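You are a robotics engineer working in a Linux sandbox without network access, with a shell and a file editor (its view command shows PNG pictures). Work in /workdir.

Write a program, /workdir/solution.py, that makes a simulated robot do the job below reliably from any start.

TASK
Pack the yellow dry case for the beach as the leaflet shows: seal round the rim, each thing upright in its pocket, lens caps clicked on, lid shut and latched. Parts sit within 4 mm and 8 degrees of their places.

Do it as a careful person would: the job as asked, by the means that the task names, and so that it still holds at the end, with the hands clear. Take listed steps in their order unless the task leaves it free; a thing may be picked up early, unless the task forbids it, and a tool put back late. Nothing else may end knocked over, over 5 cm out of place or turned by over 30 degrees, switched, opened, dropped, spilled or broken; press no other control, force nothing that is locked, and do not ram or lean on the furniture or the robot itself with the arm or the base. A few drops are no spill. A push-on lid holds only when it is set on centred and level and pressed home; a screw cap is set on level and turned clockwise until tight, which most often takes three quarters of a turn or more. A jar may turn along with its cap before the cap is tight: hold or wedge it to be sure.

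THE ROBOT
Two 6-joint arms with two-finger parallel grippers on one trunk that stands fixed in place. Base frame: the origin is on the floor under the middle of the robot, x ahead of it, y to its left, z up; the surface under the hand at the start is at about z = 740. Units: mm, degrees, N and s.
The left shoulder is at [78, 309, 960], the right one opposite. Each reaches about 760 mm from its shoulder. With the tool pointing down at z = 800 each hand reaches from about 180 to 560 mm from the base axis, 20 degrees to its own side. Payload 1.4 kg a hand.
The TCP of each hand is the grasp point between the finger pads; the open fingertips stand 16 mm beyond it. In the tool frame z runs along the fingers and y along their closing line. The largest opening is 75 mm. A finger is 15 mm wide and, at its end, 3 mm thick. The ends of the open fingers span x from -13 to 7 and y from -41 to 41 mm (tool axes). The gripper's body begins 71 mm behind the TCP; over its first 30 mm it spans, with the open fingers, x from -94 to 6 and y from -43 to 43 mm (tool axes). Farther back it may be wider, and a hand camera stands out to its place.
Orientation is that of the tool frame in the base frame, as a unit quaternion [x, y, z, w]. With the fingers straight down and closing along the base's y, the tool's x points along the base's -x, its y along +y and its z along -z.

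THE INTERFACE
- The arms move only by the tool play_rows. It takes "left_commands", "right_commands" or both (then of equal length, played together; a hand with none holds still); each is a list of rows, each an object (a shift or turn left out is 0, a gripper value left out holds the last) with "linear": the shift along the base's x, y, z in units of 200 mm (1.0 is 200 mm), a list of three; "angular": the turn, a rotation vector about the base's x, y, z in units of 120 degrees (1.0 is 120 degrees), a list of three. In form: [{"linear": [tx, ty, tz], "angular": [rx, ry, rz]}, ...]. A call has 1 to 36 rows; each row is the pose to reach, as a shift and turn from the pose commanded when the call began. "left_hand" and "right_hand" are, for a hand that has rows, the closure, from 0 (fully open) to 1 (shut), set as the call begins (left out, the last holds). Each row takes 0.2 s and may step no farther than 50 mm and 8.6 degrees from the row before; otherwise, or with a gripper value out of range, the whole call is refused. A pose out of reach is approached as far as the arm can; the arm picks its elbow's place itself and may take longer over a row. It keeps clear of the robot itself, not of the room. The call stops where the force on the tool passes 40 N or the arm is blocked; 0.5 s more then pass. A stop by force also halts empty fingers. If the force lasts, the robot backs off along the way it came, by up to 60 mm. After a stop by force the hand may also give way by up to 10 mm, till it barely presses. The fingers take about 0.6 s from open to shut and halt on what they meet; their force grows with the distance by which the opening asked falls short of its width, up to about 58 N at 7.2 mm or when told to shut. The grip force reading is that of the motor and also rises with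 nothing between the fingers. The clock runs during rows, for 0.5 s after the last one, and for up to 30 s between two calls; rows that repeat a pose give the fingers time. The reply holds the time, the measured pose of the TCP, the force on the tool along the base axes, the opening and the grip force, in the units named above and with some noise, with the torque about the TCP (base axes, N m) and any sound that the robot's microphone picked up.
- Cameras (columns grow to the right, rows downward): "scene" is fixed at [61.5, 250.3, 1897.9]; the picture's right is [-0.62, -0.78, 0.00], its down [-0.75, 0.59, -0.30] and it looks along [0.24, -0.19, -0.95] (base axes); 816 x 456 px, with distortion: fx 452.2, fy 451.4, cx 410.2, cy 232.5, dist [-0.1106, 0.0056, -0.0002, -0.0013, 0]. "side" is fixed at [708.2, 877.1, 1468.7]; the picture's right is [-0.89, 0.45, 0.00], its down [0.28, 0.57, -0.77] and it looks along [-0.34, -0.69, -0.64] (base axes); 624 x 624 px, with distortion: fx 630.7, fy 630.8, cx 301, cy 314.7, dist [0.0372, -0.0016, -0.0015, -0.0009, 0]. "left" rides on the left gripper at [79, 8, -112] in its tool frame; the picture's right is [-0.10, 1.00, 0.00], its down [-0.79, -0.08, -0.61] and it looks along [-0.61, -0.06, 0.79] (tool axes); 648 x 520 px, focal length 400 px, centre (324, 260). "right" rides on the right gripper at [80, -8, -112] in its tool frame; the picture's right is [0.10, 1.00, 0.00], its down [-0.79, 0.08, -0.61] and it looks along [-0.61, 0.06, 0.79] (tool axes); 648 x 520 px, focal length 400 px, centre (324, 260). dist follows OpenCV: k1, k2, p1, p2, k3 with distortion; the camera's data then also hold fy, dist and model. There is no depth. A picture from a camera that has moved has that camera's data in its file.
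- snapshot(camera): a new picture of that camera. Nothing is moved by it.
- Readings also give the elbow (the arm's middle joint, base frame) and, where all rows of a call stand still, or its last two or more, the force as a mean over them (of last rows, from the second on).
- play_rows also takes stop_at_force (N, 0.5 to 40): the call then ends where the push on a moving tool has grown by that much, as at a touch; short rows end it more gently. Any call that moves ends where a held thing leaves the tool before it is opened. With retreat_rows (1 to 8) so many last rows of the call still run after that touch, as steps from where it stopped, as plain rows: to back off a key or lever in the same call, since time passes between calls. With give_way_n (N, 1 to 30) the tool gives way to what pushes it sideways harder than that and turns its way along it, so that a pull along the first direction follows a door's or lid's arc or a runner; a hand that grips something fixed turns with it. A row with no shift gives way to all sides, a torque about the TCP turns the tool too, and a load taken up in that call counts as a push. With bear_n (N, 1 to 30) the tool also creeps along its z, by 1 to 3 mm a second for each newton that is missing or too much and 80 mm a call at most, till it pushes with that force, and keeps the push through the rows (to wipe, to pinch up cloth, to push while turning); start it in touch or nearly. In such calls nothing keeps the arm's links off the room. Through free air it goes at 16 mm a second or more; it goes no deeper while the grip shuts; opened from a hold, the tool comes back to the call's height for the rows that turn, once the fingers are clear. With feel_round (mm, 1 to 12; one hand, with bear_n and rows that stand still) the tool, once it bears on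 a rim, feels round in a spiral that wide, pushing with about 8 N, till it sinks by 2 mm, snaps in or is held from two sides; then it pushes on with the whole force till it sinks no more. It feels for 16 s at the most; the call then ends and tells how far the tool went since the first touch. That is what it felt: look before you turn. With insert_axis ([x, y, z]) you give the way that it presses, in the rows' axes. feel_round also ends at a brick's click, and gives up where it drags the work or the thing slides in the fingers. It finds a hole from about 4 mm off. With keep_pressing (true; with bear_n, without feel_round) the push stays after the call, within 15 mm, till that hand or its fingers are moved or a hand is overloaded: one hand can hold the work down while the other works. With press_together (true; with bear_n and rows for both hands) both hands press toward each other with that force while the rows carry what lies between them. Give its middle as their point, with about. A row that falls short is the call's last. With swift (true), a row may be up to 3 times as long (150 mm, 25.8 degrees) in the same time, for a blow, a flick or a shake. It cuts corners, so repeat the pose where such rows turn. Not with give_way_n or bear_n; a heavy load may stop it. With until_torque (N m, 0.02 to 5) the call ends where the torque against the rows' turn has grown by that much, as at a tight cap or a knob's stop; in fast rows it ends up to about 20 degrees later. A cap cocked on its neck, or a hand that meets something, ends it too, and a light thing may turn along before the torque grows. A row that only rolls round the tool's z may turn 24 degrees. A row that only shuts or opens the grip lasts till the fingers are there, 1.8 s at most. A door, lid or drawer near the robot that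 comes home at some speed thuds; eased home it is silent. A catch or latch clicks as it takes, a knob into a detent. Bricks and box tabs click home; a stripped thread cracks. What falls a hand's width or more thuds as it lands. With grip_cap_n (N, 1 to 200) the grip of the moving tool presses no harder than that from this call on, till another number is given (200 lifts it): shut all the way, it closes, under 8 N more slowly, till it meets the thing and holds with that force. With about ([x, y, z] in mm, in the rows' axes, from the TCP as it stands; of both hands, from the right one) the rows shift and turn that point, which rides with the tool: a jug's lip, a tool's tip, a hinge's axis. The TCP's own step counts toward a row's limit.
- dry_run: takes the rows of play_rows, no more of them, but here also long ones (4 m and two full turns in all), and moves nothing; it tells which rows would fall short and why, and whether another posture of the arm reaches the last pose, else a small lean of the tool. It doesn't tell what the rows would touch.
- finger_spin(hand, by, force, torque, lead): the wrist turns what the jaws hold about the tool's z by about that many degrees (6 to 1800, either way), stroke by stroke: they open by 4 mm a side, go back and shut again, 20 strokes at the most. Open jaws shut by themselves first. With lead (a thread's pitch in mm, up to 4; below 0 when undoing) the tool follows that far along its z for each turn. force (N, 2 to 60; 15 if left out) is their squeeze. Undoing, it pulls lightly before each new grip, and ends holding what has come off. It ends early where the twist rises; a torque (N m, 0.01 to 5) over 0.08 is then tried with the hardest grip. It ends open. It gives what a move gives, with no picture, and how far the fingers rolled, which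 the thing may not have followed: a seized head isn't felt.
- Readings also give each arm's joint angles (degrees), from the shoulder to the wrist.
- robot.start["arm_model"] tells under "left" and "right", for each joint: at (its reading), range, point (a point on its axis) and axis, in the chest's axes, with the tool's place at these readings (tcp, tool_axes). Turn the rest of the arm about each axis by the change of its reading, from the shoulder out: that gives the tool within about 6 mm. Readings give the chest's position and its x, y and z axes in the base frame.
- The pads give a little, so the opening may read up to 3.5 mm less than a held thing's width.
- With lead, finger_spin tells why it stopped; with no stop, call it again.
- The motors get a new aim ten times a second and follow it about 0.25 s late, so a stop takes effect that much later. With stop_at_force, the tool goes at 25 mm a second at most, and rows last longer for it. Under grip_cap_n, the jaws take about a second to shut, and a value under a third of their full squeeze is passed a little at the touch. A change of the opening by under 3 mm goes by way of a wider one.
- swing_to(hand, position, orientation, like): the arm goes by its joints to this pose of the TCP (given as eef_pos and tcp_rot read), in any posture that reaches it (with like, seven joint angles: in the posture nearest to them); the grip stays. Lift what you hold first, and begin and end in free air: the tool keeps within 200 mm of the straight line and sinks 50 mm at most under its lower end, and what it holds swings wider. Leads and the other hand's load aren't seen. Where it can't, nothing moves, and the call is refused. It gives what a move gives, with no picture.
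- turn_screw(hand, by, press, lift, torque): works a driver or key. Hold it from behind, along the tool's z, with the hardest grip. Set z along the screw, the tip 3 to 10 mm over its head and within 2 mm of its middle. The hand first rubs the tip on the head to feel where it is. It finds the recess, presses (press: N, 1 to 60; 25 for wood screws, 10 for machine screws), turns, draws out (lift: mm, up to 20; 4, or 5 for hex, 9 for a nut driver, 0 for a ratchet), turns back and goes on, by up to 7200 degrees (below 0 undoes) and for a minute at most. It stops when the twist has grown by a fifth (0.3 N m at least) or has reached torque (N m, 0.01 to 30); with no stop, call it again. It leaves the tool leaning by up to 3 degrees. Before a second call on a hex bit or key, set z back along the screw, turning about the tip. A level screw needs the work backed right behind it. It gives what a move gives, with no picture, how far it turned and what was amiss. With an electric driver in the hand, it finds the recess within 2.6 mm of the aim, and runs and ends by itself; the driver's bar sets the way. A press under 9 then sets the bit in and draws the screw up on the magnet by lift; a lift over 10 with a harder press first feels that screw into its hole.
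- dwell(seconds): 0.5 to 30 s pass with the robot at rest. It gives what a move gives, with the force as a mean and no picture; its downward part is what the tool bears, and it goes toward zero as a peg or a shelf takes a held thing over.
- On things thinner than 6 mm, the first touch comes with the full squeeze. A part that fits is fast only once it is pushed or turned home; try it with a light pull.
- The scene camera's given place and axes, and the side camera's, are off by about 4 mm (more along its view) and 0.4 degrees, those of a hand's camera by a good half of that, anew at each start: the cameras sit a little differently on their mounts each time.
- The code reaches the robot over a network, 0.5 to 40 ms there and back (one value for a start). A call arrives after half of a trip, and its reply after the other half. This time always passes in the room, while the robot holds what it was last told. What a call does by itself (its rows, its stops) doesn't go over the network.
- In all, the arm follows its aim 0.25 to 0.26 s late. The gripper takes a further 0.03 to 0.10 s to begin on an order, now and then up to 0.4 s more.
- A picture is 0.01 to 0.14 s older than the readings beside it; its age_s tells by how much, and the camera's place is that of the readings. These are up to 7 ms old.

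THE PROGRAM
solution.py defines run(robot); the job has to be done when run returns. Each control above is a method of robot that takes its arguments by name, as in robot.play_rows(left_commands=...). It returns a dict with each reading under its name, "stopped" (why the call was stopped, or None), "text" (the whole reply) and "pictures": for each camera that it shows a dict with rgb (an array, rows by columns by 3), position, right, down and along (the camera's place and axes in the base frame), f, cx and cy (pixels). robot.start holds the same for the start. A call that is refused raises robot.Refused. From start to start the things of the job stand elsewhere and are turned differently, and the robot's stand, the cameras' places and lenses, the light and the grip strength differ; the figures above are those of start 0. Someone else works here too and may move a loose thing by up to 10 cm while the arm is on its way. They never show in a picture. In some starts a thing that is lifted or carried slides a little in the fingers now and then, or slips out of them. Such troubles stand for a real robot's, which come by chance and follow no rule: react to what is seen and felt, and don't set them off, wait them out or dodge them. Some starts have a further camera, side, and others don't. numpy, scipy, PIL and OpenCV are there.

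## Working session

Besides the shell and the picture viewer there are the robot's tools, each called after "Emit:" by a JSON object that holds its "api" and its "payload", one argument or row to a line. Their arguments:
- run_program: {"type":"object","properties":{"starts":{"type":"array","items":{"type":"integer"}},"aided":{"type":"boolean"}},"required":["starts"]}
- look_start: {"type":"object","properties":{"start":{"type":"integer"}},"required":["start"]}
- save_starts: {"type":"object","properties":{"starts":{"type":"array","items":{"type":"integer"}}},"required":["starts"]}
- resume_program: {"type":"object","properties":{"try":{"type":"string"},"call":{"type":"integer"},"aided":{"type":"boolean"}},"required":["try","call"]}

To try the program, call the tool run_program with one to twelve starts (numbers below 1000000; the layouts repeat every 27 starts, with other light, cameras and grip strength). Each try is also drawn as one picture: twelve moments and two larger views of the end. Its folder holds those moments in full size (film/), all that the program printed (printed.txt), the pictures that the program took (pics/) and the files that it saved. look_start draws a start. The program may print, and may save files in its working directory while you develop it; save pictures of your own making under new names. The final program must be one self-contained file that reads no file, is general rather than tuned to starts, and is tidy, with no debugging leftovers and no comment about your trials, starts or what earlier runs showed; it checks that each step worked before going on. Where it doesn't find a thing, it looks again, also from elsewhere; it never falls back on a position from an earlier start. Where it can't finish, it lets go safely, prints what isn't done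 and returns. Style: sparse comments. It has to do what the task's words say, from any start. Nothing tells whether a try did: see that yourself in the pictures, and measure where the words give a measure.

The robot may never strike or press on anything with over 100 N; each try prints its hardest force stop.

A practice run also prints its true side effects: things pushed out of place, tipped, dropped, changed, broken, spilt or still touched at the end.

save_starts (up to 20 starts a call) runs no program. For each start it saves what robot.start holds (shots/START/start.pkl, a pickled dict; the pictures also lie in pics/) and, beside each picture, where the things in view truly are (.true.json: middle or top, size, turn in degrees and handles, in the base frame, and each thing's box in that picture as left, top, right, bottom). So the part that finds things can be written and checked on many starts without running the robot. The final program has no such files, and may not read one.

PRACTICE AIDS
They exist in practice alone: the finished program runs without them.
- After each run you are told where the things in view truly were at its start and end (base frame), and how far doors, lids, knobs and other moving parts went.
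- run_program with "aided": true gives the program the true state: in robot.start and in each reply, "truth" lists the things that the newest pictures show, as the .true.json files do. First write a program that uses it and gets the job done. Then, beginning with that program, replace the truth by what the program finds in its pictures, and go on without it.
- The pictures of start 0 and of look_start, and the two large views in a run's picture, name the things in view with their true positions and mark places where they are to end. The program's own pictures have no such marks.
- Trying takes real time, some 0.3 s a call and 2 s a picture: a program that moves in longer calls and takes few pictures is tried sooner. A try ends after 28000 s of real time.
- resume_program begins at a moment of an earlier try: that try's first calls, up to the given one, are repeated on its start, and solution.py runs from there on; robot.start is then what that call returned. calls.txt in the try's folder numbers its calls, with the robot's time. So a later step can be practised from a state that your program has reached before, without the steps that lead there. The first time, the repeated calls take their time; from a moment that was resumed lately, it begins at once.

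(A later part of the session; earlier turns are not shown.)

Emit:
{"api": "run_program", "payload": {
  "starts": [4024,4035,4032,4033,4039,4046,4049,4023,4026,4029,4040,4043]
}}

```text
start 4024: the program ran to its end; ended at 1612 s after 715 calls; force stops 0; side effects: none; picture: runs/049_start4024/film.png
truly, at the start (base frame, mm): dry case middle [517.0, 50.0, 766.0], turned -90.0 degrees; wide lens middle [369.0, 388.0, 767.0], turned -86.0 degrees; macro lens middle [386.0, 308.0, 771.0], turned -125.0 degrees; spare phone middle [604.0, -253.0, 779.0], turned -87.0 degrees; camera card middle [552.0, -215.0, 762.0], turned -87.0 degrees; camera card middle [556.0, -295.0, 762.0], turned -87.0 degrees; orange power bank middle [533.0, -126.0, 769.0], turned -180.0 degrees; spare battery middle [395.0, -397.0, 766.0], turned 116.0 degrees; spare battery middle [341.0, -105.0, 766.0], turned 61.0 degrees; spare battery middle [736.0, -115.0, 766.0], turned -14.0 degrees; pocket card reader middle [342.0, -255.0, 763.0], turned -151.0 degrees; silica gel canister middle [479.0, -221.0, 763.0], turned 0.0 degrees; case seal middle [657.0, 388.0, 746.0], turned -159.0 degrees; large lens cap middle [422.0, 619.0, 746.0], turned -66.0 degrees; small lens cap middle [369.0, 222.0, 746.0], turned 103.0 degrees; left dry case latch middle [392.0, 118.0, 769.0], turned to 65.0 degrees (shut 0.0, open 65.0)
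truly, at the end (base frame, mm): dry case middle [517.0, 50.0, 766.0], turned -90.0 degrees; wide lens middle [558.0, 134.0, 779.0], turned -101.0 degrees; macro lens middle [476.0, 134.0, 783.0], turned 145.0 degrees; spare phone middle [573.0, 13.0, 785.0], turned -90.0 degrees; camera card middle [493.0, -47.0, 779.0], turned -90.0 degrees; camera card middle [462.0, -49.0, 779.0], turned -90.0 degrees; orange power bank middle [530.0, 33.0, 781.0], turned -90.0 degrees; spare battery middle [475.0, 47.0, 778.0], turned 90.0 degrees; spare battery middle [475.0, 78.0, 778.0], turned 90.0 degrees; spare battery middle [473.0, 19.0, 778.0], turned -92.0 degrees; pocket card reader middle [475.0, -12.0, 775.0], turned -90.0 degrees; silica gel canister middle [529.0, -47.0, 775.0], turned 30.0 degrees; case seal middle [518.0, 51.0, 782.0], turned 90.0 degrees; large lens cap middle [558.0, 134.0, 806.0], turned -81.0 degrees; small lens cap middle [476.0, 134.0, 814.0], turned -17.0 degrees; left dry case latch middle [413.0, 118.0, 787.0], turned to 0.0 degrees (shut 0.0, open 65.0)
truly, parts that move: left dry case latch turns from 0 (shut) to 65 (open) degrees: 65 at the start, -0 to 65 on the way, 0 at the end; right dry case latch turns from 0 (shut) to 65 (open) degrees: 65 at the start, 0 to 65 on the way, 0 at the end; dry case lid turns from 0 (shut) to 122 (open) degrees: 122 at the start, -0 to 122 on the way, -0 at the end
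The case is packed, shut and latched.

start 4035: the program ran to its end; ended at 1088 s after 528 calls; force stops 0; side effects: none; picture: runs/049_start4035/film.png
truly, at the start (base frame, mm): dry case middle [510.0, 104.0, 766.0], turned -90.0 degrees; wide lens middle [456.0, 539.0, 767.0], turned 27.0 degrees; macro lens middle [426.0, 388.0, 771.0], turned -23.0 degrees; spare phone middle [665.0, -141.0, 779.0], turned -86.0 degrees; camera card middle [612.0, -105.0, 762.0], turned -86.0 degrees; camera card middle [618.0, -185.0, 762.0], turned -86.0 degrees; orange power bank middle [542.0, -336.0, 769.0], turned -23.0 degrees; spare battery middle [352.0, 126.0, 766.0], turned 68.0 degrees; spare battery middle [535.0, -160.0, 766.0], turned -38.0 degrees; spare battery middle [483.0, -99.0, 766.0], turned -60.0 degrees; pocket card reader middle [379.0, -122.0, 763.0], turned -91.0 degrees; silica gel canister middle [403.0, -312.0, 763.0], turned 32.0 degrees; case seal middle [678.0, 436.0, 746.0], turned -109.0 degrees; large lens cap middle [346.0, 298.0, 746.0], turned 160.0 degrees; small lens cap middle [432.0, 310.0, 746.0], turned 69.0 degrees; left dry case latch middle [384.0, 173.0, 769.0], turned to 65.0 degrees (shut 0.0, open 65.0)
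truly, at the end (base frame, mm): dry case middle [510.0, 105.0, 766.0], turned -90.0 degrees; wide lens middle [550.0, 188.0, 779.0], turned -32.0 degrees; macro lens middle [470.0, 190.0, 783.0], turned -114.0 degrees; spare phone middle [565.0, 67.0, 785.0], turned -90.0 degrees; camera card middle [455.0, 8.0, 779.0], turned -90.0 degrees; camera card middle [485.0, 7.0, 779.0], turned -90.0 degrees; orange power bank middle [522.0, 88.0, 781.0], turned 90.0 degrees; spare battery middle [466.0, 132.0, 778.0], turned 89.0 degrees; spare battery middle [466.0, 74.0, 778.0], turned 90.0 degrees; spare battery middle [466.0, 103.0, 778.0], turned -90.0 degrees; pocket card reader middle [466.0, 44.0, 775.0], turned -90.0 degrees; silica gel canister middle [522.0, 7.0, 775.0], turned 62.0 degrees; case seal middle [511.0, 104.0, 782.0], turned -90.0 degrees; large lens cap middle [550.0, 188.0, 806.0], turned 40.0 degrees; small lens cap middle [470.0, 190.0, 814.0], turned 113.0 degrees; left dry case latch middle [406.0, 174.0, 787.0], turned to 0.0 degrees (shut 0.0, open 65.0)
truly, parts that move: left dry case latch turns from 0 (shut) to 65 (open) degrees: 65 at the start, 0 to 65 on the way, 0 at the end; right dry case latch turns from 0 (shut) to 65 (open) degrees: 65 at the start, -0 to 65 on the way, 0 at the end; dry case lid turns from 0 (shut) to 122 (open) degrees: 122 at the start, -0 to 122 on the way, -0 at the end
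The case is packed, shut and latched.

start 4032: the program ran to its end; ended at 1568 s after 693 calls; force stops 0; side effects: none; picture: runs/049_start4032/film.png
truly, at the start (base frame, mm): dry case middle [542.0, 171.0, 766.0], turned -81.0 degrees; wide lens middle [403.0, 689.0, 767.0], turned -151.0 degrees; macro lens middle [436.0, 392.0, 771.0], turned 102.0 degrees; spare phone middle [627.0, -77.0, 779.0], turned -63.0 degrees; camera card middle [564.0, -64.0, 762.0], turned -63.0 degrees; camera card middle [600.0, -135.0, 762.0], turned -63.0 degrees; orange power bank middle [439.0, -319.0, 769.0], turned 124.0 degrees; spare battery middle [375.0, 24.0, 766.0], turned 110.0 degrees; spare battery middle [383.0, -210.0, 766.0], turned 22.0 degrees; spare battery middle [516.0, -226.0, 766.0], turned 168.0 degrees; pocket card reader middle [375.0, -145.0, 763.0], turned 124.0 degrees; silica gel canister middle [424.0, -35.0, 763.0], turned -55.0 degrees; case seal middle [693.0, 557.0, 746.0], turned -73.0 degrees; large lens cap middle [478.0, 490.0, 746.0], turned -127.0 degrees; small lens cap middle [391.0, 530.0, 746.0], turned 160.0 degrees; right dry case latch middle [429.0, 86.0, 769.0], turned to 65.0 degrees (shut 0.0, open 65.0)
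truly, at the end (base frame, mm): dry case middle [542.0, 171.0, 766.0], turned -82.0 degrees; wide lens middle [569.0, 259.0, 779.0], turned 158.0 degrees; macro lens middle [489.0, 248.0, 783.0], turned -112.0 degrees; spare phone middle [604.0, 143.0, 785.0], turned -82.0 degrees; camera card middle [534.0, 70.0, 779.0], turned -82.0 degrees; camera card middle [502.0, 66.0, 779.0], turned -82.0 degrees; orange power bank middle [555.0, 156.0, 781.0], turned -81.0 degrees; spare battery middle [496.0, 191.0, 778.0], turned 98.0 degrees; spare battery middle [501.0, 163.0, 778.0], turned 98.0 degrees; spare battery middle [504.0, 135.0, 778.0], turned 100.0 degrees; pocket card reader middle [509.0, 104.0, 775.0], turned 99.0 degrees; silica gel canister middle [569.0, 75.0, 775.0], turned -76.0 degrees; case seal middle [543.0, 172.0, 782.0], turned -81.0 degrees; large lens cap middle [569.0, 259.0, 806.0], turned -148.0 degrees; small lens cap middle [489.0, 248.0, 814.0], turned -177.0 degrees; left dry case latch middle [429.0, 223.0, 787.0], turned to 0.0 degrees (shut 0.0, open 65.0)
truly, parts that move: right dry case latch turns from 0 (shut) to 65 (open) degrees: 65 at the start, -0 to 65 on the way, 0 at the end; left dry case latch turns from 0 (shut) to 65 (open) degrees: 65 at the start, 0 to 65 on the way, 0 at the end; dry case lid turns from 0 (shut) to 122 (open) degrees: 122 at the start, -0 to 122 on the way, -0 at the end
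The case is packed, shut and latched.

start 4033: the program ran to its end; ended at 1249 s after 594 calls; force stops 0; side effects: none; picture: runs/049_start4033/film.png
truly, at the start (base frame, mm): dry case middle [517.0, 3.0, 766.0], turned -85.0 degrees; wide lens middle [443.0, 529.0, 767.0], turned 8.0 degrees; macro lens middle [306.0, 365.0, 771.0], turned 155.0 degrees; spare phone middle [580.0, -344.0, 779.0], turned -82.0 degrees; camera card middle [525.0, -311.0, 762.0], turned -82.0 degrees; camera card middle [536.0, -390.0, 762.0], turned -82.0 degrees; orange power bank middle [336.0, -378.0, 769.0], turned -161.0 degrees; spare battery middle [355.0, -173.0, 766.0], turned 169.0 degrees; spare battery middle [404.0, -278.0, 766.0], turned 63.0 degrees; spare battery middle [408.0, -216.0, 766.0], turned -51.0 degrees; pocket card reader middle [458.0, -230.0, 763.0], turned -127.0 degrees; silica gel canister middle [352.0, -236.0, 763.0], turned -105.0 degrees; case seal middle [693.0, 285.0, 746.0], turned -176.0 degrees; large lens cap middle [341.0, 13.0, 746.0], turned -95.0 degrees; small lens cap middle [412.0, 243.0, 746.0], turned 2.0 degrees; left dry case latch middle [386.0, 60.0, 769.0], turned to 65.0 degrees (shut 0.0, open 65.0)
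truly, at the end (base frame, mm): dry case middle [517.0, 4.0, 766.0], turned -85.0 degrees; wide lens middle [549.0, 91.0, 779.0], turned -16.0 degrees; macro lens middle [471.0, 84.0, 783.0], turned -154.0 degrees; spare phone middle [576.0, -30.0, 785.0], turned -86.0 degrees; camera card middle [501.0, -95.0, 779.0], turned -85.0 degrees; camera card middle [470.0, -98.0, 779.0], turned -85.0 degrees; orange power bank middle [530.0, -10.0, 781.0], turned 95.0 degrees; spare battery middle [474.0, -2.0, 778.0], turned 95.0 degrees; spare battery middle [472.0, 27.0, 778.0], turned 95.0 degrees; spare battery middle [477.0, -30.0, 778.0], turned -85.0 degrees; pocket card reader middle [480.0, -62.0, 775.0], turned -85.0 degrees; silica gel canister middle [537.0, -93.0, 775.0], turned -85.0 degrees; case seal middle [518.0, 5.0, 782.0], turned 95.0 degrees; large lens cap middle [549.0, 91.0, 806.0], turned -45.0 degrees; small lens cap middle [471.0, 84.0, 814.0], turned 22.0 degrees; left dry case latch middle [408.0, 63.0, 787.0], turned to 0.0 degrees (shut 0.0, open 65.0)
truly, parts that move: left dry case latch turns from 0 (shut) to 65 (open) degrees: 65 at the start, 0 to 65 on the way, 0 at the end; dry case lid turns from 0 (shut) to 122 (open) degrees: 122 at the start, -0 to 122 on the way, -0 at the end; right dry case latch turns from 0 (shut) to 65 (open) degrees: 65 at the start, 0 to 65 on the way, 0 at the end
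The case is packed, shut and latched.

start 4039: the program ran to its end; ended at 1105 s after 534 calls; force stops 0; side effects: none; picture: runs/049_start4039/film.png
truly, at the start (base frame, mm): dry case middle [522.0, 114.0, 766.0], turned -88.0 degrees; wide lens middle [336.0, 538.0, 767.0], turned -62.0 degrees; macro lens middle [414.0, 421.0, 771.0], turned 69.0 degrees; spare phone middle [664.0, -213.0, 779.0], turned -99.0 degrees; camera card middle [620.0, -166.0, 762.0], turned -99.0 degrees; camera card middle [608.0, -245.0, 762.0], turned -99.0 degrees; orange power bank middle [445.0, -260.0, 769.0], turned 168.0 degrees; spare battery middle [366.0, -332.0, 766.0], turned -33.0 degrees; spare battery middle [367.0, -168.0, 766.0], turned 123.0 degrees; spare battery middle [543.0, -124.0, 766.0], turned 161.0 degrees; pocket card reader middle [636.0, -362.0, 763.0], turned -125.0 degrees; silica gel canister middle [350.0, -6.0, 763.0], turned 115.0 degrees; case seal middle [602.0, 436.0, 746.0], turned -91.0 degrees; large lens cap middle [427.0, 638.0, 746.0], turned 9.0 degrees; small lens cap middle [357.0, 293.0, 746.0], turned 23.0 degrees; left dry case latch middle [395.0, 178.0, 769.0], turned to 65.0 degrees (shut 0.0, open 65.0)
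truly, at the end (base frame, mm): dry case middle [522.0, 114.0, 766.0], turned -88.0 degrees; wide lens middle [560.0, 200.0, 779.0], turned 179.0 degrees; macro lens middle [479.0, 198.0, 783.0], turned -20.0 degrees; spare phone middle [579.0, 79.0, 785.0], turned -88.0 degrees; camera card middle [468.0, 16.0, 779.0], turned -88.0 degrees; camera card middle [500.0, 16.0, 779.0], turned -88.0 degrees; orange power bank middle [535.0, 100.0, 781.0], turned -88.0 degrees; spare battery middle [478.0, 82.0, 778.0], turned 92.0 degrees; spare battery middle [477.0, 141.0, 778.0], turned 92.0 degrees; spare battery middle [479.0, 111.0, 778.0], turned -88.0 degrees; pocket card reader middle [481.0, 52.0, 775.0], turned -88.0 degrees; silica gel canister middle [537.0, 17.0, 775.0], turned 87.0 degrees; case seal middle [522.0, 115.0, 782.0], turned -88.0 degrees; large lens cap middle [560.0, 200.0, 806.0], turned -64.0 degrees; small lens cap middle [479.0, 198.0, 814.0], turned 100.0 degrees; left dry case latch middle [416.0, 179.0, 787.0], turned to 0.0 degrees (shut 0.0, open 65.0)
truly, parts that move: left dry case latch turns from 0 (shut) to 65 (open) degrees: 65 at the start, -0 to 65 on the way, 0 at the end; right dry case latch turns from 0 (shut) to 65 (open) degrees: 65 at the start, -0 to 65 on the way, 0 at the end; dry case lid turns from 0 (shut) to 122 (open) degrees: 122 at the start, -0 to 122 on the way, -0 at the end
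The case is packed, shut and latched.

start 4046: the program ran to its end; ended at 1071 s after 531 calls; force stops 0; side effects: none; picture: runs/049_start4046/film.png
truly, at the start (base frame, mm): dry case middle [523.0, 171.0, 766.0], turned -88.0 degrees; wide lens middle [376.0, 642.0, 767.0], turned -85.0 degrees; macro lens middle [342.0, 245.0, 771.0], turned -167.0 degrees; spare phone middle [603.0, -184.0, 779.0], turned -88.0 degrees; camera card middle [551.0, -146.0, 762.0], turned -88.0 degrees; camera card middle [555.0, -226.0, 762.0], turned -88.0 degrees; orange power bank middle [367.0, 14.0, 769.0], turned 71.0 degrees; spare battery middle [406.0, -159.0, 766.0], turned 165.0 degrees; spare battery middle [348.0, -175.0, 766.0], turned -23.0 degrees; spare battery middle [559.0, -57.0, 766.0], turned -96.0 degrees; pocket card reader middle [479.0, -247.0, 763.0], turned 37.0 degrees; silica gel canister middle [435.0, -111.0, 763.0], turned 90.0 degrees; case seal middle [607.0, 541.0, 746.0], turned 37.0 degrees; large lens cap middle [358.0, 436.0, 746.0], turned 16.0 degrees; small lens cap middle [354.0, 340.0, 746.0], turned -125.0 degrees; left dry case latch middle [395.0, 235.0, 769.0], turned to 65.0 degrees (shut 0.0, open 65.0)
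truly, at the end (base frame, mm): dry case middle [523.0, 171.0, 766.0], turned -88.0 degrees; wide lens middle [559.0, 256.0, 779.0], turned -113.0 degrees; macro lens middle [480.0, 254.0, 783.0], turned 105.0 degrees; spare phone middle [579.0, 135.0, 785.0], turned -88.0 degrees; camera card middle [501.0, 74.0, 779.0], turned -88.0 degrees; camera card middle [469.0, 72.0, 779.0], turned -88.0 degrees; orange power bank middle [535.0, 156.0, 781.0], turned -88.0 degrees; spare battery middle [480.0, 168.0, 778.0], turned 92.0 degrees; spare battery middle [478.0, 197.0, 778.0], turned -88.0 degrees; spare battery middle [481.0, 139.0, 778.0], turned -89.0 degrees; pocket card reader middle [482.0, 108.0, 775.0], turned 92.0 degrees; silica gel canister middle [538.0, 73.0, 775.0], turned 31.0 degrees; case seal middle [524.0, 172.0, 782.0], turned -88.0 degrees; large lens cap middle [559.0, 256.0, 806.0], turned 63.0 degrees; small lens cap middle [479.0, 254.0, 814.0], turned -138.0 degrees; left dry case latch middle [416.0, 236.0, 787.0], turned to 0.0 degrees (shut 0.0, open 65.0)
truly, parts that move: left dry case latch turns from 0 (shut) to 65 (open) degrees: 65 at the start, 0 to 65 on the way, 0 at the end; right dry case latch turns from 0 (shut) to 65 (open) degrees: 65 at the start, 0 to 65 on the way, 0 at the end; dry case lid turns from 0 (shut) to 122 (open) degrees: 122 at the start, -0 to 122 on the way, -0 at the end
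The case is packed, shut and latched.

start 4049: the program ran to its end; ended at 1178 s after 558 calls; force stops 0; side effects: none; picture: runs/049_start4049/film.png
truly, at the start (base frame, mm): dry case middle [488.0, 43.0, 766.0], turned -89.0 degrees; wide lens middle [392.0, 480.0, 767.0], turned -178.0 degrees; macro lens middle [678.0, 194.0, 771.0], turned -24.0 degrees; spare phone middle [657.0, -236.0, 779.0], turned -93.0 degrees; camera card middle [609.0, -193.0, 762.0], turned -93.0 degrees; camera card middle [605.0, -273.0, 762.0], turned -93.0 degrees; orange power bank middle [529.0, -241.0, 769.0], turned -100.0 degrees; spare battery middle [471.0, -366.0, 766.0], turned 108.0 degrees; spare battery middle [453.0, -293.0, 766.0], turned -171.0 degrees; spare battery middle [343.0, 146.0, 766.0], turned -26.0 degrees; pocket card reader middle [321.0, -244.0, 763.0], turned -16.0 degrees; silica gel canister middle [352.0, -402.0, 763.0], turned -56.0 degrees; case seal middle [678.0, 404.0, 746.0], turned 153.0 degrees; large lens cap middle [438.0, 384.0, 746.0], turned 88.0 degrees; small lens cap middle [428.0, 256.0, 746.0], turned 59.0 degrees
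truly, at the end (base frame, mm): dry case middle [490.0, 44.0, 766.0], turned -89.0 degrees; wide lens middle [529.0, 129.0, 779.0], turned 47.0 degrees; macro lens middle [448.0, 127.0, 783.0], turned -68.0 degrees; spare phone middle [546.0, 7.0, 785.0], turned -89.0 degrees; camera card middle [468.0, -53.0, 779.0], turned -90.0 degrees; camera card middle [435.0, -54.0, 779.0], turned -89.0 degrees; orange power bank middle [502.0, 28.0, 781.0], turned -90.0 degrees; spare battery middle [446.0, 42.0, 778.0], turned -90.0 degrees; spare battery middle [446.0, 13.0, 778.0], turned -90.0 degrees; spare battery middle [445.0, 71.0, 778.0], turned -90.0 degrees; pocket card reader middle [448.0, -18.0, 775.0], turned -89.0 degrees; silica gel canister middle [502.0, -55.0, 775.0], turned -26.0 degrees; case seal middle [491.0, 44.0, 782.0], turned 91.0 degrees; large lens cap middle [529.0, 129.0, 806.0], turned -137.0 degrees; small lens cap middle [448.0, 127.0, 814.0], turned 105.0 degrees; left dry case latch middle [385.0, 111.0, 787.0], turned to 0.0 degrees (shut 0.0, open 65.0)
truly, parts that move: left dry case latch turns from 0 (shut) to 65 (open) degrees: 65 at the start, 0 to 65 on the way, 0 at the end; right dry case latch turns from 0 (shut) to 65 (open) degrees: 65 at the start, 0 to 65 on the way, 0 at the end; dry case lid turns from 0 (shut) to 122 (open) degrees: 122 at the start, -0 to 122 on the way, -0 at the end
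The case is packed, shut and latched.

start 4023: the program ran to its end; ended at 1040 s after 511 calls; force stops 0; side effects: none; picture: runs/049_start4023/film.png
truly, at the start (base frame, mm): dry case middle [398.0, 46.0, 766.0], turned -91.0 degrees; wide lens middle [245.0, 548.0, 767.0], turned 92.0 degrees; macro lens middle [226.0, 334.0, 771.0], turned 72.0 degrees; spare phone middle [454.0, -234.0, 779.0], turned -86.0 degrees; camera card middle [402.0, -197.0, 762.0], turned -86.0 degrees; camera card middle [408.0, -277.0, 762.0], turned -86.0 degrees; orange power bank middle [305.0, -352.0, 769.0], turned -176.0 degrees; spare battery middle [236.0, -144.0, 766.0], turned -131.0 degrees; spare battery middle [314.0, -295.0, 766.0], turned -33.0 degrees; spare battery middle [235.0, -210.0, 766.0], turned -91.0 degrees; pocket card reader middle [337.0, -180.0, 763.0], turned -18.0 degrees; silica gel canister middle [253.0, -292.0, 763.0], turned 80.0 degrees; case seal middle [451.0, 449.0, 746.0], turned -96.0 degrees; large lens cap middle [207.0, 452.0, 746.0], turned -17.0 degrees; small lens cap middle [212.0, 246.0, 746.0], turned 169.0 degrees; right dry case latch middle [271.0, -19.0, 769.0], turned to 65.0 degrees (shut 0.0, open 65.0)
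truly, at the end (base frame, mm): dry case middle [398.0, 46.0, 766.0], turned -91.0 degrees; wide lens middle [439.0, 128.0, 779.0], turned 0.0 degrees; macro lens middle [360.0, 132.0, 783.0], turned -57.0 degrees; spare phone middle [452.0, 7.0, 785.0], turned -91.0 degrees; camera card middle [372.0, -52.0, 779.0], turned -92.0 degrees; camera card middle [340.0, -51.0, 779.0], turned -91.0 degrees; orange power bank middle [408.0, 30.0, 781.0], turned -91.0 degrees; spare battery middle [355.0, 74.0, 778.0], turned -91.0 degrees; spare battery middle [355.0, 44.0, 778.0], turned -91.0 degrees; spare battery middle [353.0, 17.0, 778.0], turned -91.0 degrees; pocket card reader middle [352.0, -15.0, 775.0], turned -91.0 degrees; silica gel canister middle [407.0, -52.0, 775.0], turned 2.0 degrees; case seal middle [399.0, 46.0, 782.0], turned -91.0 degrees; large lens cap middle [439.0, 128.0, 806.0], turned 42.0 degrees; small lens cap middle [360.0, 132.0, 814.0], turned 108.0 degrees; left dry case latch middle [295.0, 117.0, 787.0], turned to 0.0 degrees (shut 0.0, open 65.0)
truly, parts that move: right dry case latch turns from 0 (shut) to 65 (open) degrees: 65 at the start, 0 to 65 on the way, 0 at the end; left dry case latch turns from 0 (shut) to 65 (open) degrees: 65 at the start, 0 to 65 on the way, 0 at the end; dry case lid turns from 0 (shut) to 122 (open) degrees: 122 at the start, -0 to 122 on the way, -0 at the end
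The case is packed, shut and latched.

start 4026: the program ran to its end; ended at 1174 s after 554 calls; force stops 0; side effects: none; picture: runs/049_start4026/film.png
truly, at the start (base frame, mm): dry case middle [557.0, 212.0, 766.0], turned -44.0 degrees; wide lens middle [330.0, 779.0, 767.0], turned -23.0 degrees; macro lens middle [348.0, 440.0, 771.0], turned -178.0 degrees; spare phone middle [553.0, -142.0, 779.0], turned -109.0 degrees; camera card middle [519.0, -88.0, 762.0], turned -109.0 degrees; camera card middle [493.0, -164.0, 762.0], turned -109.0 degrees; orange power bank middle [395.0, -224.0, 769.0], turned 3.0 degrees; spare battery middle [407.0, -47.0, 766.0], turned 21.0 degrees; spare battery middle [342.0, -284.0, 766.0], turned -133.0 degrees; spare battery middle [547.0, -13.0, 766.0], turned 110.0 degrees; pocket card reader middle [283.0, 270.0, 763.0], turned -45.0 degrees; silica gel canister middle [404.0, -133.0, 763.0], turned -100.0 degrees; case seal middle [589.0, 637.0, 746.0], turned -52.0 degrees; large lens cap middle [342.0, 540.0, 746.0], turned -13.0 degrees; small lens cap middle [328.0, 356.0, 746.0], turned -47.0 degrees; left dry case latch middle [422.0, 169.0, 769.0], turned to 65.0 degrees (shut 0.0, open 65.0)
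truly, at the end (base frame, mm): dry case middle [557.0, 212.0, 766.0], turned -44.0 degrees; wide lens middle [524.0, 299.0, 779.0], turned -22.0 degrees; macro lens middle [468.0, 240.0, 783.0], turned 16.0 degrees; spare phone middle [623.0, 227.0, 785.0], turned -44.0 degrees; camera card middle [612.0, 127.0, 779.0], turned -44.0 degrees; camera card middle [590.0, 104.0, 779.0], turned -43.0 degrees; orange power bank middle [578.0, 209.0, 781.0], turned -43.0 degrees; spare battery middle [507.0, 199.0, 778.0], turned 136.0 degrees; spare battery middle [549.0, 159.0, 778.0], turned -44.0 degrees; spare battery middle [529.0, 179.0, 778.0], turned 136.0 degrees; pocket card reader middle [572.0, 138.0, 775.0], turned 135.0 degrees; silica gel canister middle [636.0, 152.0, 775.0], turned -24.0 degrees; case seal middle [558.0, 213.0, 782.0], turned -44.0 degrees; large lens cap middle [524.0, 299.0, 806.0], turned -117.0 degrees; small lens cap middle [468.0, 240.0, 814.0], turned -16.0 degrees; left dry case latch middle [436.0, 184.0, 787.0], turned to 0.0 degrees (shut 0.0, open 65.0)
truly, parts that move: left dry case latch turns from 0 (shut) to 65 (open) degrees: 65 at the start, 0 to 65 on the way, 0 at the end; right dry case latch turns from 0 (shut) to 65 (open) degrees: 65 at the start, 0.1 to 65 on the way, 0.1 at the end; dry case lid turns from 0 (shut) to 122 (open) degrees: 122 at the start, -0 to 122 on the way, -0 at the end
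The case is packed, shut and latched.

start 4029: the program ran to its end; ended at 996 s after 498 calls; force stops 0; side effects: none; picture: runs/049_start4029/film.png
truly, at the start (base frame, mm): dry case middle [442.0, 109.0, 766.0], turned -94.0 degrees; wide lens middle [267.0, 645.0, 767.0], turned 23.0 degrees; macro lens middle [297.0, 331.0, 771.0], turned 109.0 degrees; spare phone middle [547.0, -208.0, 779.0], turned -65.0 degrees; camera card middle [484.0, -193.0, 762.0], turned -65.0 degrees; camera card middle [518.0, -266.0, 762.0], turned -65.0 degrees; orange power bank middle [247.0, 27.0, 769.0], turned -67.0 degrees; spare battery middle [299.0, -119.0, 766.0], turned -174.0 degrees; spare battery middle [241.0, -236.0, 766.0], turned -15.0 degrees; spare battery middle [361.0, -80.0, 766.0], turned 55.0 degrees; pocket card reader middle [457.0, -369.0, 763.0], turned 14.0 degrees; silica gel canister middle [335.0, -327.0, 763.0], turned -103.0 degrees; case seal middle [589.0, 412.0, 746.0], turned -17.0 degrees; large lens cap middle [296.0, 452.0, 746.0], turned 124.0 degrees; small lens cap middle [236.0, 248.0, 746.0], turned -74.0 degrees; left dry case latch middle [321.0, 185.0, 769.0], turned to 65.0 degrees (shut 0.0, open 65.0)
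truly, at the end (base frame, mm): dry case middle [442.0, 108.0, 766.0], turned -94.0 degrees; wide lens middle [488.0, 190.0, 779.0], turned 64.0 degrees; macro lens middle [408.0, 195.0, 783.0], turned 16.0 degrees; spare phone middle [496.0, 67.0, 785.0], turned -94.0 degrees; camera card middle [413.0, 13.0, 779.0], turned -94.0 degrees; camera card middle [380.0, 14.0, 779.0], turned -93.0 degrees; orange power bank middle [454.0, 93.0, 781.0], turned -94.0 degrees; spare battery middle [400.0, 138.0, 778.0], turned -94.0 degrees; spare battery middle [397.0, 81.0, 778.0], turned -94.0 degrees; spare battery middle [400.0, 108.0, 778.0], turned -94.0 degrees; pocket card reader middle [395.0, 49.0, 775.0], turned 86.0 degrees; silica gel canister middle [449.0, 10.0, 775.0], turned 44.0 degrees; case seal middle [443.0, 109.0, 782.0], turned -94.0 degrees; large lens cap middle [488.0, 190.0, 806.0], turned 151.0 degrees; small lens cap middle [408.0, 195.0, 814.0], turned 12.0 degrees; left dry case latch middle [343.0, 183.0, 787.0], turned to 0.0 degrees (shut 0.0, open 65.0)
truly, parts that move: left dry case latch turns from 0 (shut) to 65 (open) degrees: 65 at the start, -0 to 65 on the way, 0 at the end; right dry case latch turns from 0 (shut) to 65 (open) degrees: 65 at the start, 0 to 65 on the way, 0 at the end; dry case lid turns from 0 (shut) to 122 (open) degrees: 122 at the start, -0 to 122 on the way, -0 at the end
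The case is packed, shut and latched.

start 4040: the program ran to its end; ended at 1013 s after 506 calls; force stops 0; side effects: none; picture: runs/049_start4040/film.png
truly, at the start (base frame, mm): dry case middle [417.0, 200.0, 766.0], turned -90.0 degrees; wide lens middle [276.0, 629.0, 767.0], turned 102.0 degrees; macro lens middle [339.0, 387.0, 771.0], turned 136.0 degrees; spare phone middle [568.0, -126.0, 779.0], turned -87.0 degrees; camera card middle [516.0, -89.0, 762.0], turned -87.0 degrees; camera card middle [520.0, -168.0, 762.0], turned -87.0 degrees; orange power bank middle [403.0, -19.0, 769.0], turned 106.0 degrees; spare battery middle [501.0, 22.0, 766.0], turned 72.0 degrees; spare battery middle [267.0, -204.0, 766.0], turned 44.0 degrees; spare battery middle [375.0, -170.0, 766.0], turned -82.0 degrees; pocket card reader middle [444.0, -198.0, 763.0], turned -86.0 degrees; silica gel canister middle [332.0, -22.0, 763.0], turned 141.0 degrees; case seal middle [597.0, 590.0, 746.0], turned 81.0 degrees; large lens cap middle [408.0, 652.0, 746.0], turned 113.0 degrees; small lens cap middle [225.0, 248.0, 746.0], turned -145.0 degrees; left dry case latch middle [292.0, 268.0, 769.0], turned to 65.0 degrees (shut 0.0, open 65.0)
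truly, at the end (base frame, mm): dry case middle [423.0, 200.0, 766.0], turned -89.0 degrees; wide lens middle [461.0, 285.0, 779.0], turned 41.0 degrees; macro lens middle [382.0, 284.0, 783.0], turned 47.0 degrees; spare phone middle [479.0, 164.0, 785.0], turned -89.0 degrees; camera card middle [369.0, 101.0, 779.0], turned -90.0 degrees; camera card middle [399.0, 103.0, 779.0], turned -89.0 degrees; orange power bank middle [435.0, 185.0, 781.0], turned 91.0 degrees; spare battery middle [379.0, 227.0, 778.0], turned 91.0 degrees; spare battery middle [380.0, 168.0, 778.0], turned -88.0 degrees; spare battery middle [380.0, 198.0, 778.0], turned -89.0 degrees; pocket card reader middle [381.0, 138.0, 775.0], turned -89.0 degrees; silica gel canister middle [436.0, 103.0, 775.0], turned 53.0 degrees; case seal middle [423.0, 200.0, 782.0], turned 91.0 degrees; large lens cap middle [461.0, 285.0, 806.0], turned 113.0 degrees; small lens cap middle [382.0, 284.0, 814.0], turned -159.0 degrees; left dry case latch middle [318.0, 267.0, 787.0], turned to 0.0 degrees (shut 0.0, open 65.0)
truly, parts that move: left dry case latch turns from 0 (shut) to 65 (open) degrees: 65 at the start, 0 to 65 on the way, 0 at the end; right dry case latch turns from 0 (shut) to 65 (open) degrees: 65 at the start, 0.1 to 65 on the way, 0.1 at the end; dry case lid turns from 0 (shut) to 122 (open) degrees: 122 at the start, -0 to 122 on the way, -0 at the end
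The case is packed, shut and latched.

start 4043: the program ran to its end; ended at 1357 s after 631 calls; force stops 0; side effects: none; picture: runs/049_start4043/film.png
truly, at the start (base frame, mm): dry case middle [359.0, 47.0, 766.0], turned -86.0 degrees; wide lens middle [234.0, 509.0, 767.0], turned -60.0 degrees; macro lens middle [243.0, 311.0, 771.0], turned -80.0 degrees; spare phone middle [436.0, -248.0, 779.0], turned -81.0 degrees; camera card middle [381.0, -216.0, 762.0], turned -81.0 degrees; camera card middle [393.0, -295.0, 762.0], turned -81.0 degrees; orange power bank middle [279.0, -246.0, 769.0], turned 8.0 degrees; spare battery middle [323.0, -481.0, 766.0], turned -21.0 degrees; spare battery middle [558.0, -64.0, 766.0], turned 63.0 degrees; spare battery middle [198.0, 40.0, 766.0], turned 64.0 degrees; pocket card reader middle [204.0, -92.0, 763.0], turned -139.0 degrees; silica gel canister middle [256.0, -340.0, 763.0], turned 13.0 degrees; case seal middle [552.0, 433.0, 746.0], turned 75.0 degrees; large lens cap middle [198.0, 384.0, 746.0], turned -90.0 degrees; small lens cap middle [325.0, 283.0, 746.0], turned 91.0 degrees; right dry case latch middle [238.0, -29.0, 769.0], turned to 65.0 degrees (shut 0.0, open 65.0)
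truly, at the end (base frame, mm): dry case middle [373.0, 49.0, 766.0], turned -87.0 degrees; wide lens middle [407.0, 136.0, 779.0], turned -117.0 degrees; macro lens middle [327.0, 132.0, 783.0], turned -167.0 degrees; spare phone middle [430.0, 16.0, 785.0], turned -86.0 degrees; camera card middle [354.0, -51.0, 779.0], turned -87.0 degrees; camera card middle [324.0, -53.0, 779.0], turned -87.0 degrees; orange power bank middle [385.0, 33.0, 781.0], turned 93.0 degrees; spare battery middle [329.0, 46.0, 778.0], turned 93.0 degrees; spare battery middle [331.0, 16.0, 778.0], turned 93.0 degrees; spare battery middle [328.0, 73.0, 778.0], turned 93.0 degrees; pocket card reader middle [332.0, -15.0, 775.0], turned -87.0 degrees; silica gel canister middle [390.0, -47.0, 775.0], turned -59.0 degrees; case seal middle [373.0, 49.0, 782.0], turned 93.0 degrees; large lens cap middle [407.0, 136.0, 806.0], turned -161.0 degrees; small lens cap middle [327.0, 132.0, 814.0], turned 34.0 degrees; left dry case latch middle [265.0, 111.0, 787.0], turned to 0.0 degrees (shut 0.0, open 65.0)
truly, parts that move: right dry case latch turns from 0 (shut) to 65 (open) degrees: 65 at the start, 0.1 to 65 on the way, 0.1 at the end; left dry case latch turns from 0 (shut) to 65 (open) degrees: 65 at the start, 0 to 65 on the way, 0 at the end; dry case lid turns from 0 (shut) to 122 (open) degrees: 122 at the start, -0 to 122 on the way, -0 at the end
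The case is packed, shut and latched.
```

```bash
cd /workdir && python3 - <<'E'
import numpy as np,glob
# case; wide, macro, phone, card, card, bank, 3 batteries, reader, canister, seal, large cap, small cap
R={4024:"517 50 -90;558 134;476 134;573 13 -90;493 -47 -90;462 -49 -90;530 33 -90;475 47 90;475 78 90;473 19 -92;475 -12 -90;529 -47;518 51 90;558 134;476 134",
4035:"510 105 -90;550 188;470 190;565 67 -90;455 8 -90;485 7 -90;522 88 90;466 132 89;466 74 90;466 103 -90;466 44 -90;522 7;511 104 -90;550 188;470 190",
4032:"542 171 -82;569 259;489 248;604 143 -82;534 70 -82;502 66 -82;555 156 -81;496 191 98;501 163 98;504 135 100;509 104 99;569 75;543 172 -81;569 259;489 248",
4033:"517 4 -85;549 91;471 84;576 -30 -86;501 -95 -85;470 -98 -85;530 -10 95;474 -2 95;472 27 95;477 -30 -85;480 -62 -85;537 -93;518 5 95;549 91;471 84",
4039:"522 114 -88;560 200;479 198;579 79 -88;468 16 -88;500 16 -88;535 100 -88;478 82 92;477 141 92;479 111 -88;481 52 -88;537 17;522 115 -88;560 200;479 198",
4046:"523 171 -88;559 256;480 254;579 135 -88;501 74 -88;469 72 -88;535 156 -88;480 168 92;478 197 -88;481 139 -89;482 108 92;538 73;524 172 -88;559 256;479 254",
4049:"490 44 -89;529 129;448 127;546 7 -89;468 -53 -90;435 -54 -89;502 28 -90;446 42 -90;446 13 -90;445 71 -90;448 -18 -89;502 -55;491 44 91;529 129;448 127",
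4023:"398 46 -91;439 128;360 132;452 7 -91;372 -52 -92;340 -51 -91;408 30 -91;355 74 -91;355 44 -91;353 17 -91;352 -15 -91;407 -52;399 46 -91;439 128;360 132",
4026:"557 212 -44;524 299;468 240;623 227 -44;612 127 -44;590 104 -43;578 209 -43;507 199 136;549 159 -44;529 179 136;572 138 135;636 152;558 213 -44;524 299;468 240",
4029:"442 108 -94;488 190;408 195;496 67 -94;413 13 -94;380 14 -93;454 93 -94;400 138 -94;397 81 -94;400 108 -94;395 49 86;449 10;443 109 -94;488 190;408 195",
4040:"423 200 -89;461 285;382 284;479 164 -89;369 101 -90;399 103 -89;435 185 91;379 227 91;380 168 -88;380 198 -89;381 138 -89;436 103;423 200 91;461 285;382 284",
4043:"373 49 -87;407 136;327 132;430 16 -86;354 -51 -87;324 -53 -87;385 33 93;329 46 93;331 16 93;328 73 93;332 -15 -87;390 -47;373 49 93;407 136;327 132"}
C=[(98,-24),(98,-56)];B=[(-27,-44),(2,-44),(31,-44)]
P=[[(-84,39)],[(-84,-41)],[(38,55)],C,C,[(16,11)],B,B,B,[(62,-44)],[(98,11)],[(0,0)],[(-84,39)],[(-84,-41)]]
for s,t in R.items():
    v=[np.array(x.split(),float) for x in t.split(';')];c=v[0];a=np.radians(c[2]);M=np.array([[np.cos(a),np.sin(a)],[-np.sin(a),np.cos(a)]])
    d=[np.linalg.norm(M@(x[:2]-c[:2])-np.array(p),axis=1).min() for x,p in zip(v[1:],P)]
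    t=[abs((x[2]-c[2]+90)%180-90) for x in v[1:] if len(x)==3]
    print(s,'max mm %.1f'%max(d),'item',int(np.argmax(d)),'max deg',max(t),'scene pics',len(glob.glob(f'runs/049_start{s}/pics/*scene.png')))
E
python3 - <<'E'
import glob,cv2,numpy as np
for s,box in ((4032,(250,110,600,350)),(4024,(250,110,600,350)),(4043,(220,120,600,380))):
    fs=sorted(glob.glob(f'/workdir/runs/049_start{s}/pics/*scene.png'))[1:]
    out=[]
    for f in fs:
        im=cv2.imread(f);h,w=im.shape[:2]
        c=im[int(.15*h):int(.9*h),int(.2*w):int(.8*w)]
        c=cv2.resize(c,(400,300),interpolation=cv2.INTER_AREA)
        c=(255*(c/255.)**.7).astype(np.uint8)
        cv2.putText(c,f.split('/')[-1][:3],(3,15),0,0.5,(0,255,255),1);out.append(c)
    while len(out)%5: out.append(out[0]*0)
    cv2.imwrite(f'/workdir/v{s}.png',np.vstack([np.hstack(out[i:i+5]) for i in range(0,len(out),5)]))
E
cmp solution.py final_v13.py && cmp solution.py runs/049_start4024/solution.py && echo same
```

```text
4024 max mm 2.2 item 7 max deg 2.0 scene pics 19
4035 max mm 1.4 item 0 max deg 1.0 scene pics 19
4032 max mm 3.0 item 2 max deg 2.0 scene pics 21
4033 max mm 2.2 item 1 max deg 1.0 scene pics 19
4039 max mm 2.4 item 3 max deg 0.0 scene pics 16
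4046 max mm 2.3 item 3 max deg 1.0 scene pics 20
4049 max mm 1.5 item 0 max deg 1.0 scene pics 18
4023 max mm 2.0 item 1 max deg 1.0 scene pics 16
4026 max mm 1.9 item 2 max deg 1.0 scene pics 23
4029 max mm 2.9 item 10 max deg 1.0 scene pics 16
4040 max mm 2.2 item 4 max deg 1.0 scene pics 16
4043 max mm 2.2 item 4 max deg 1.0 scene pics 20
same
```

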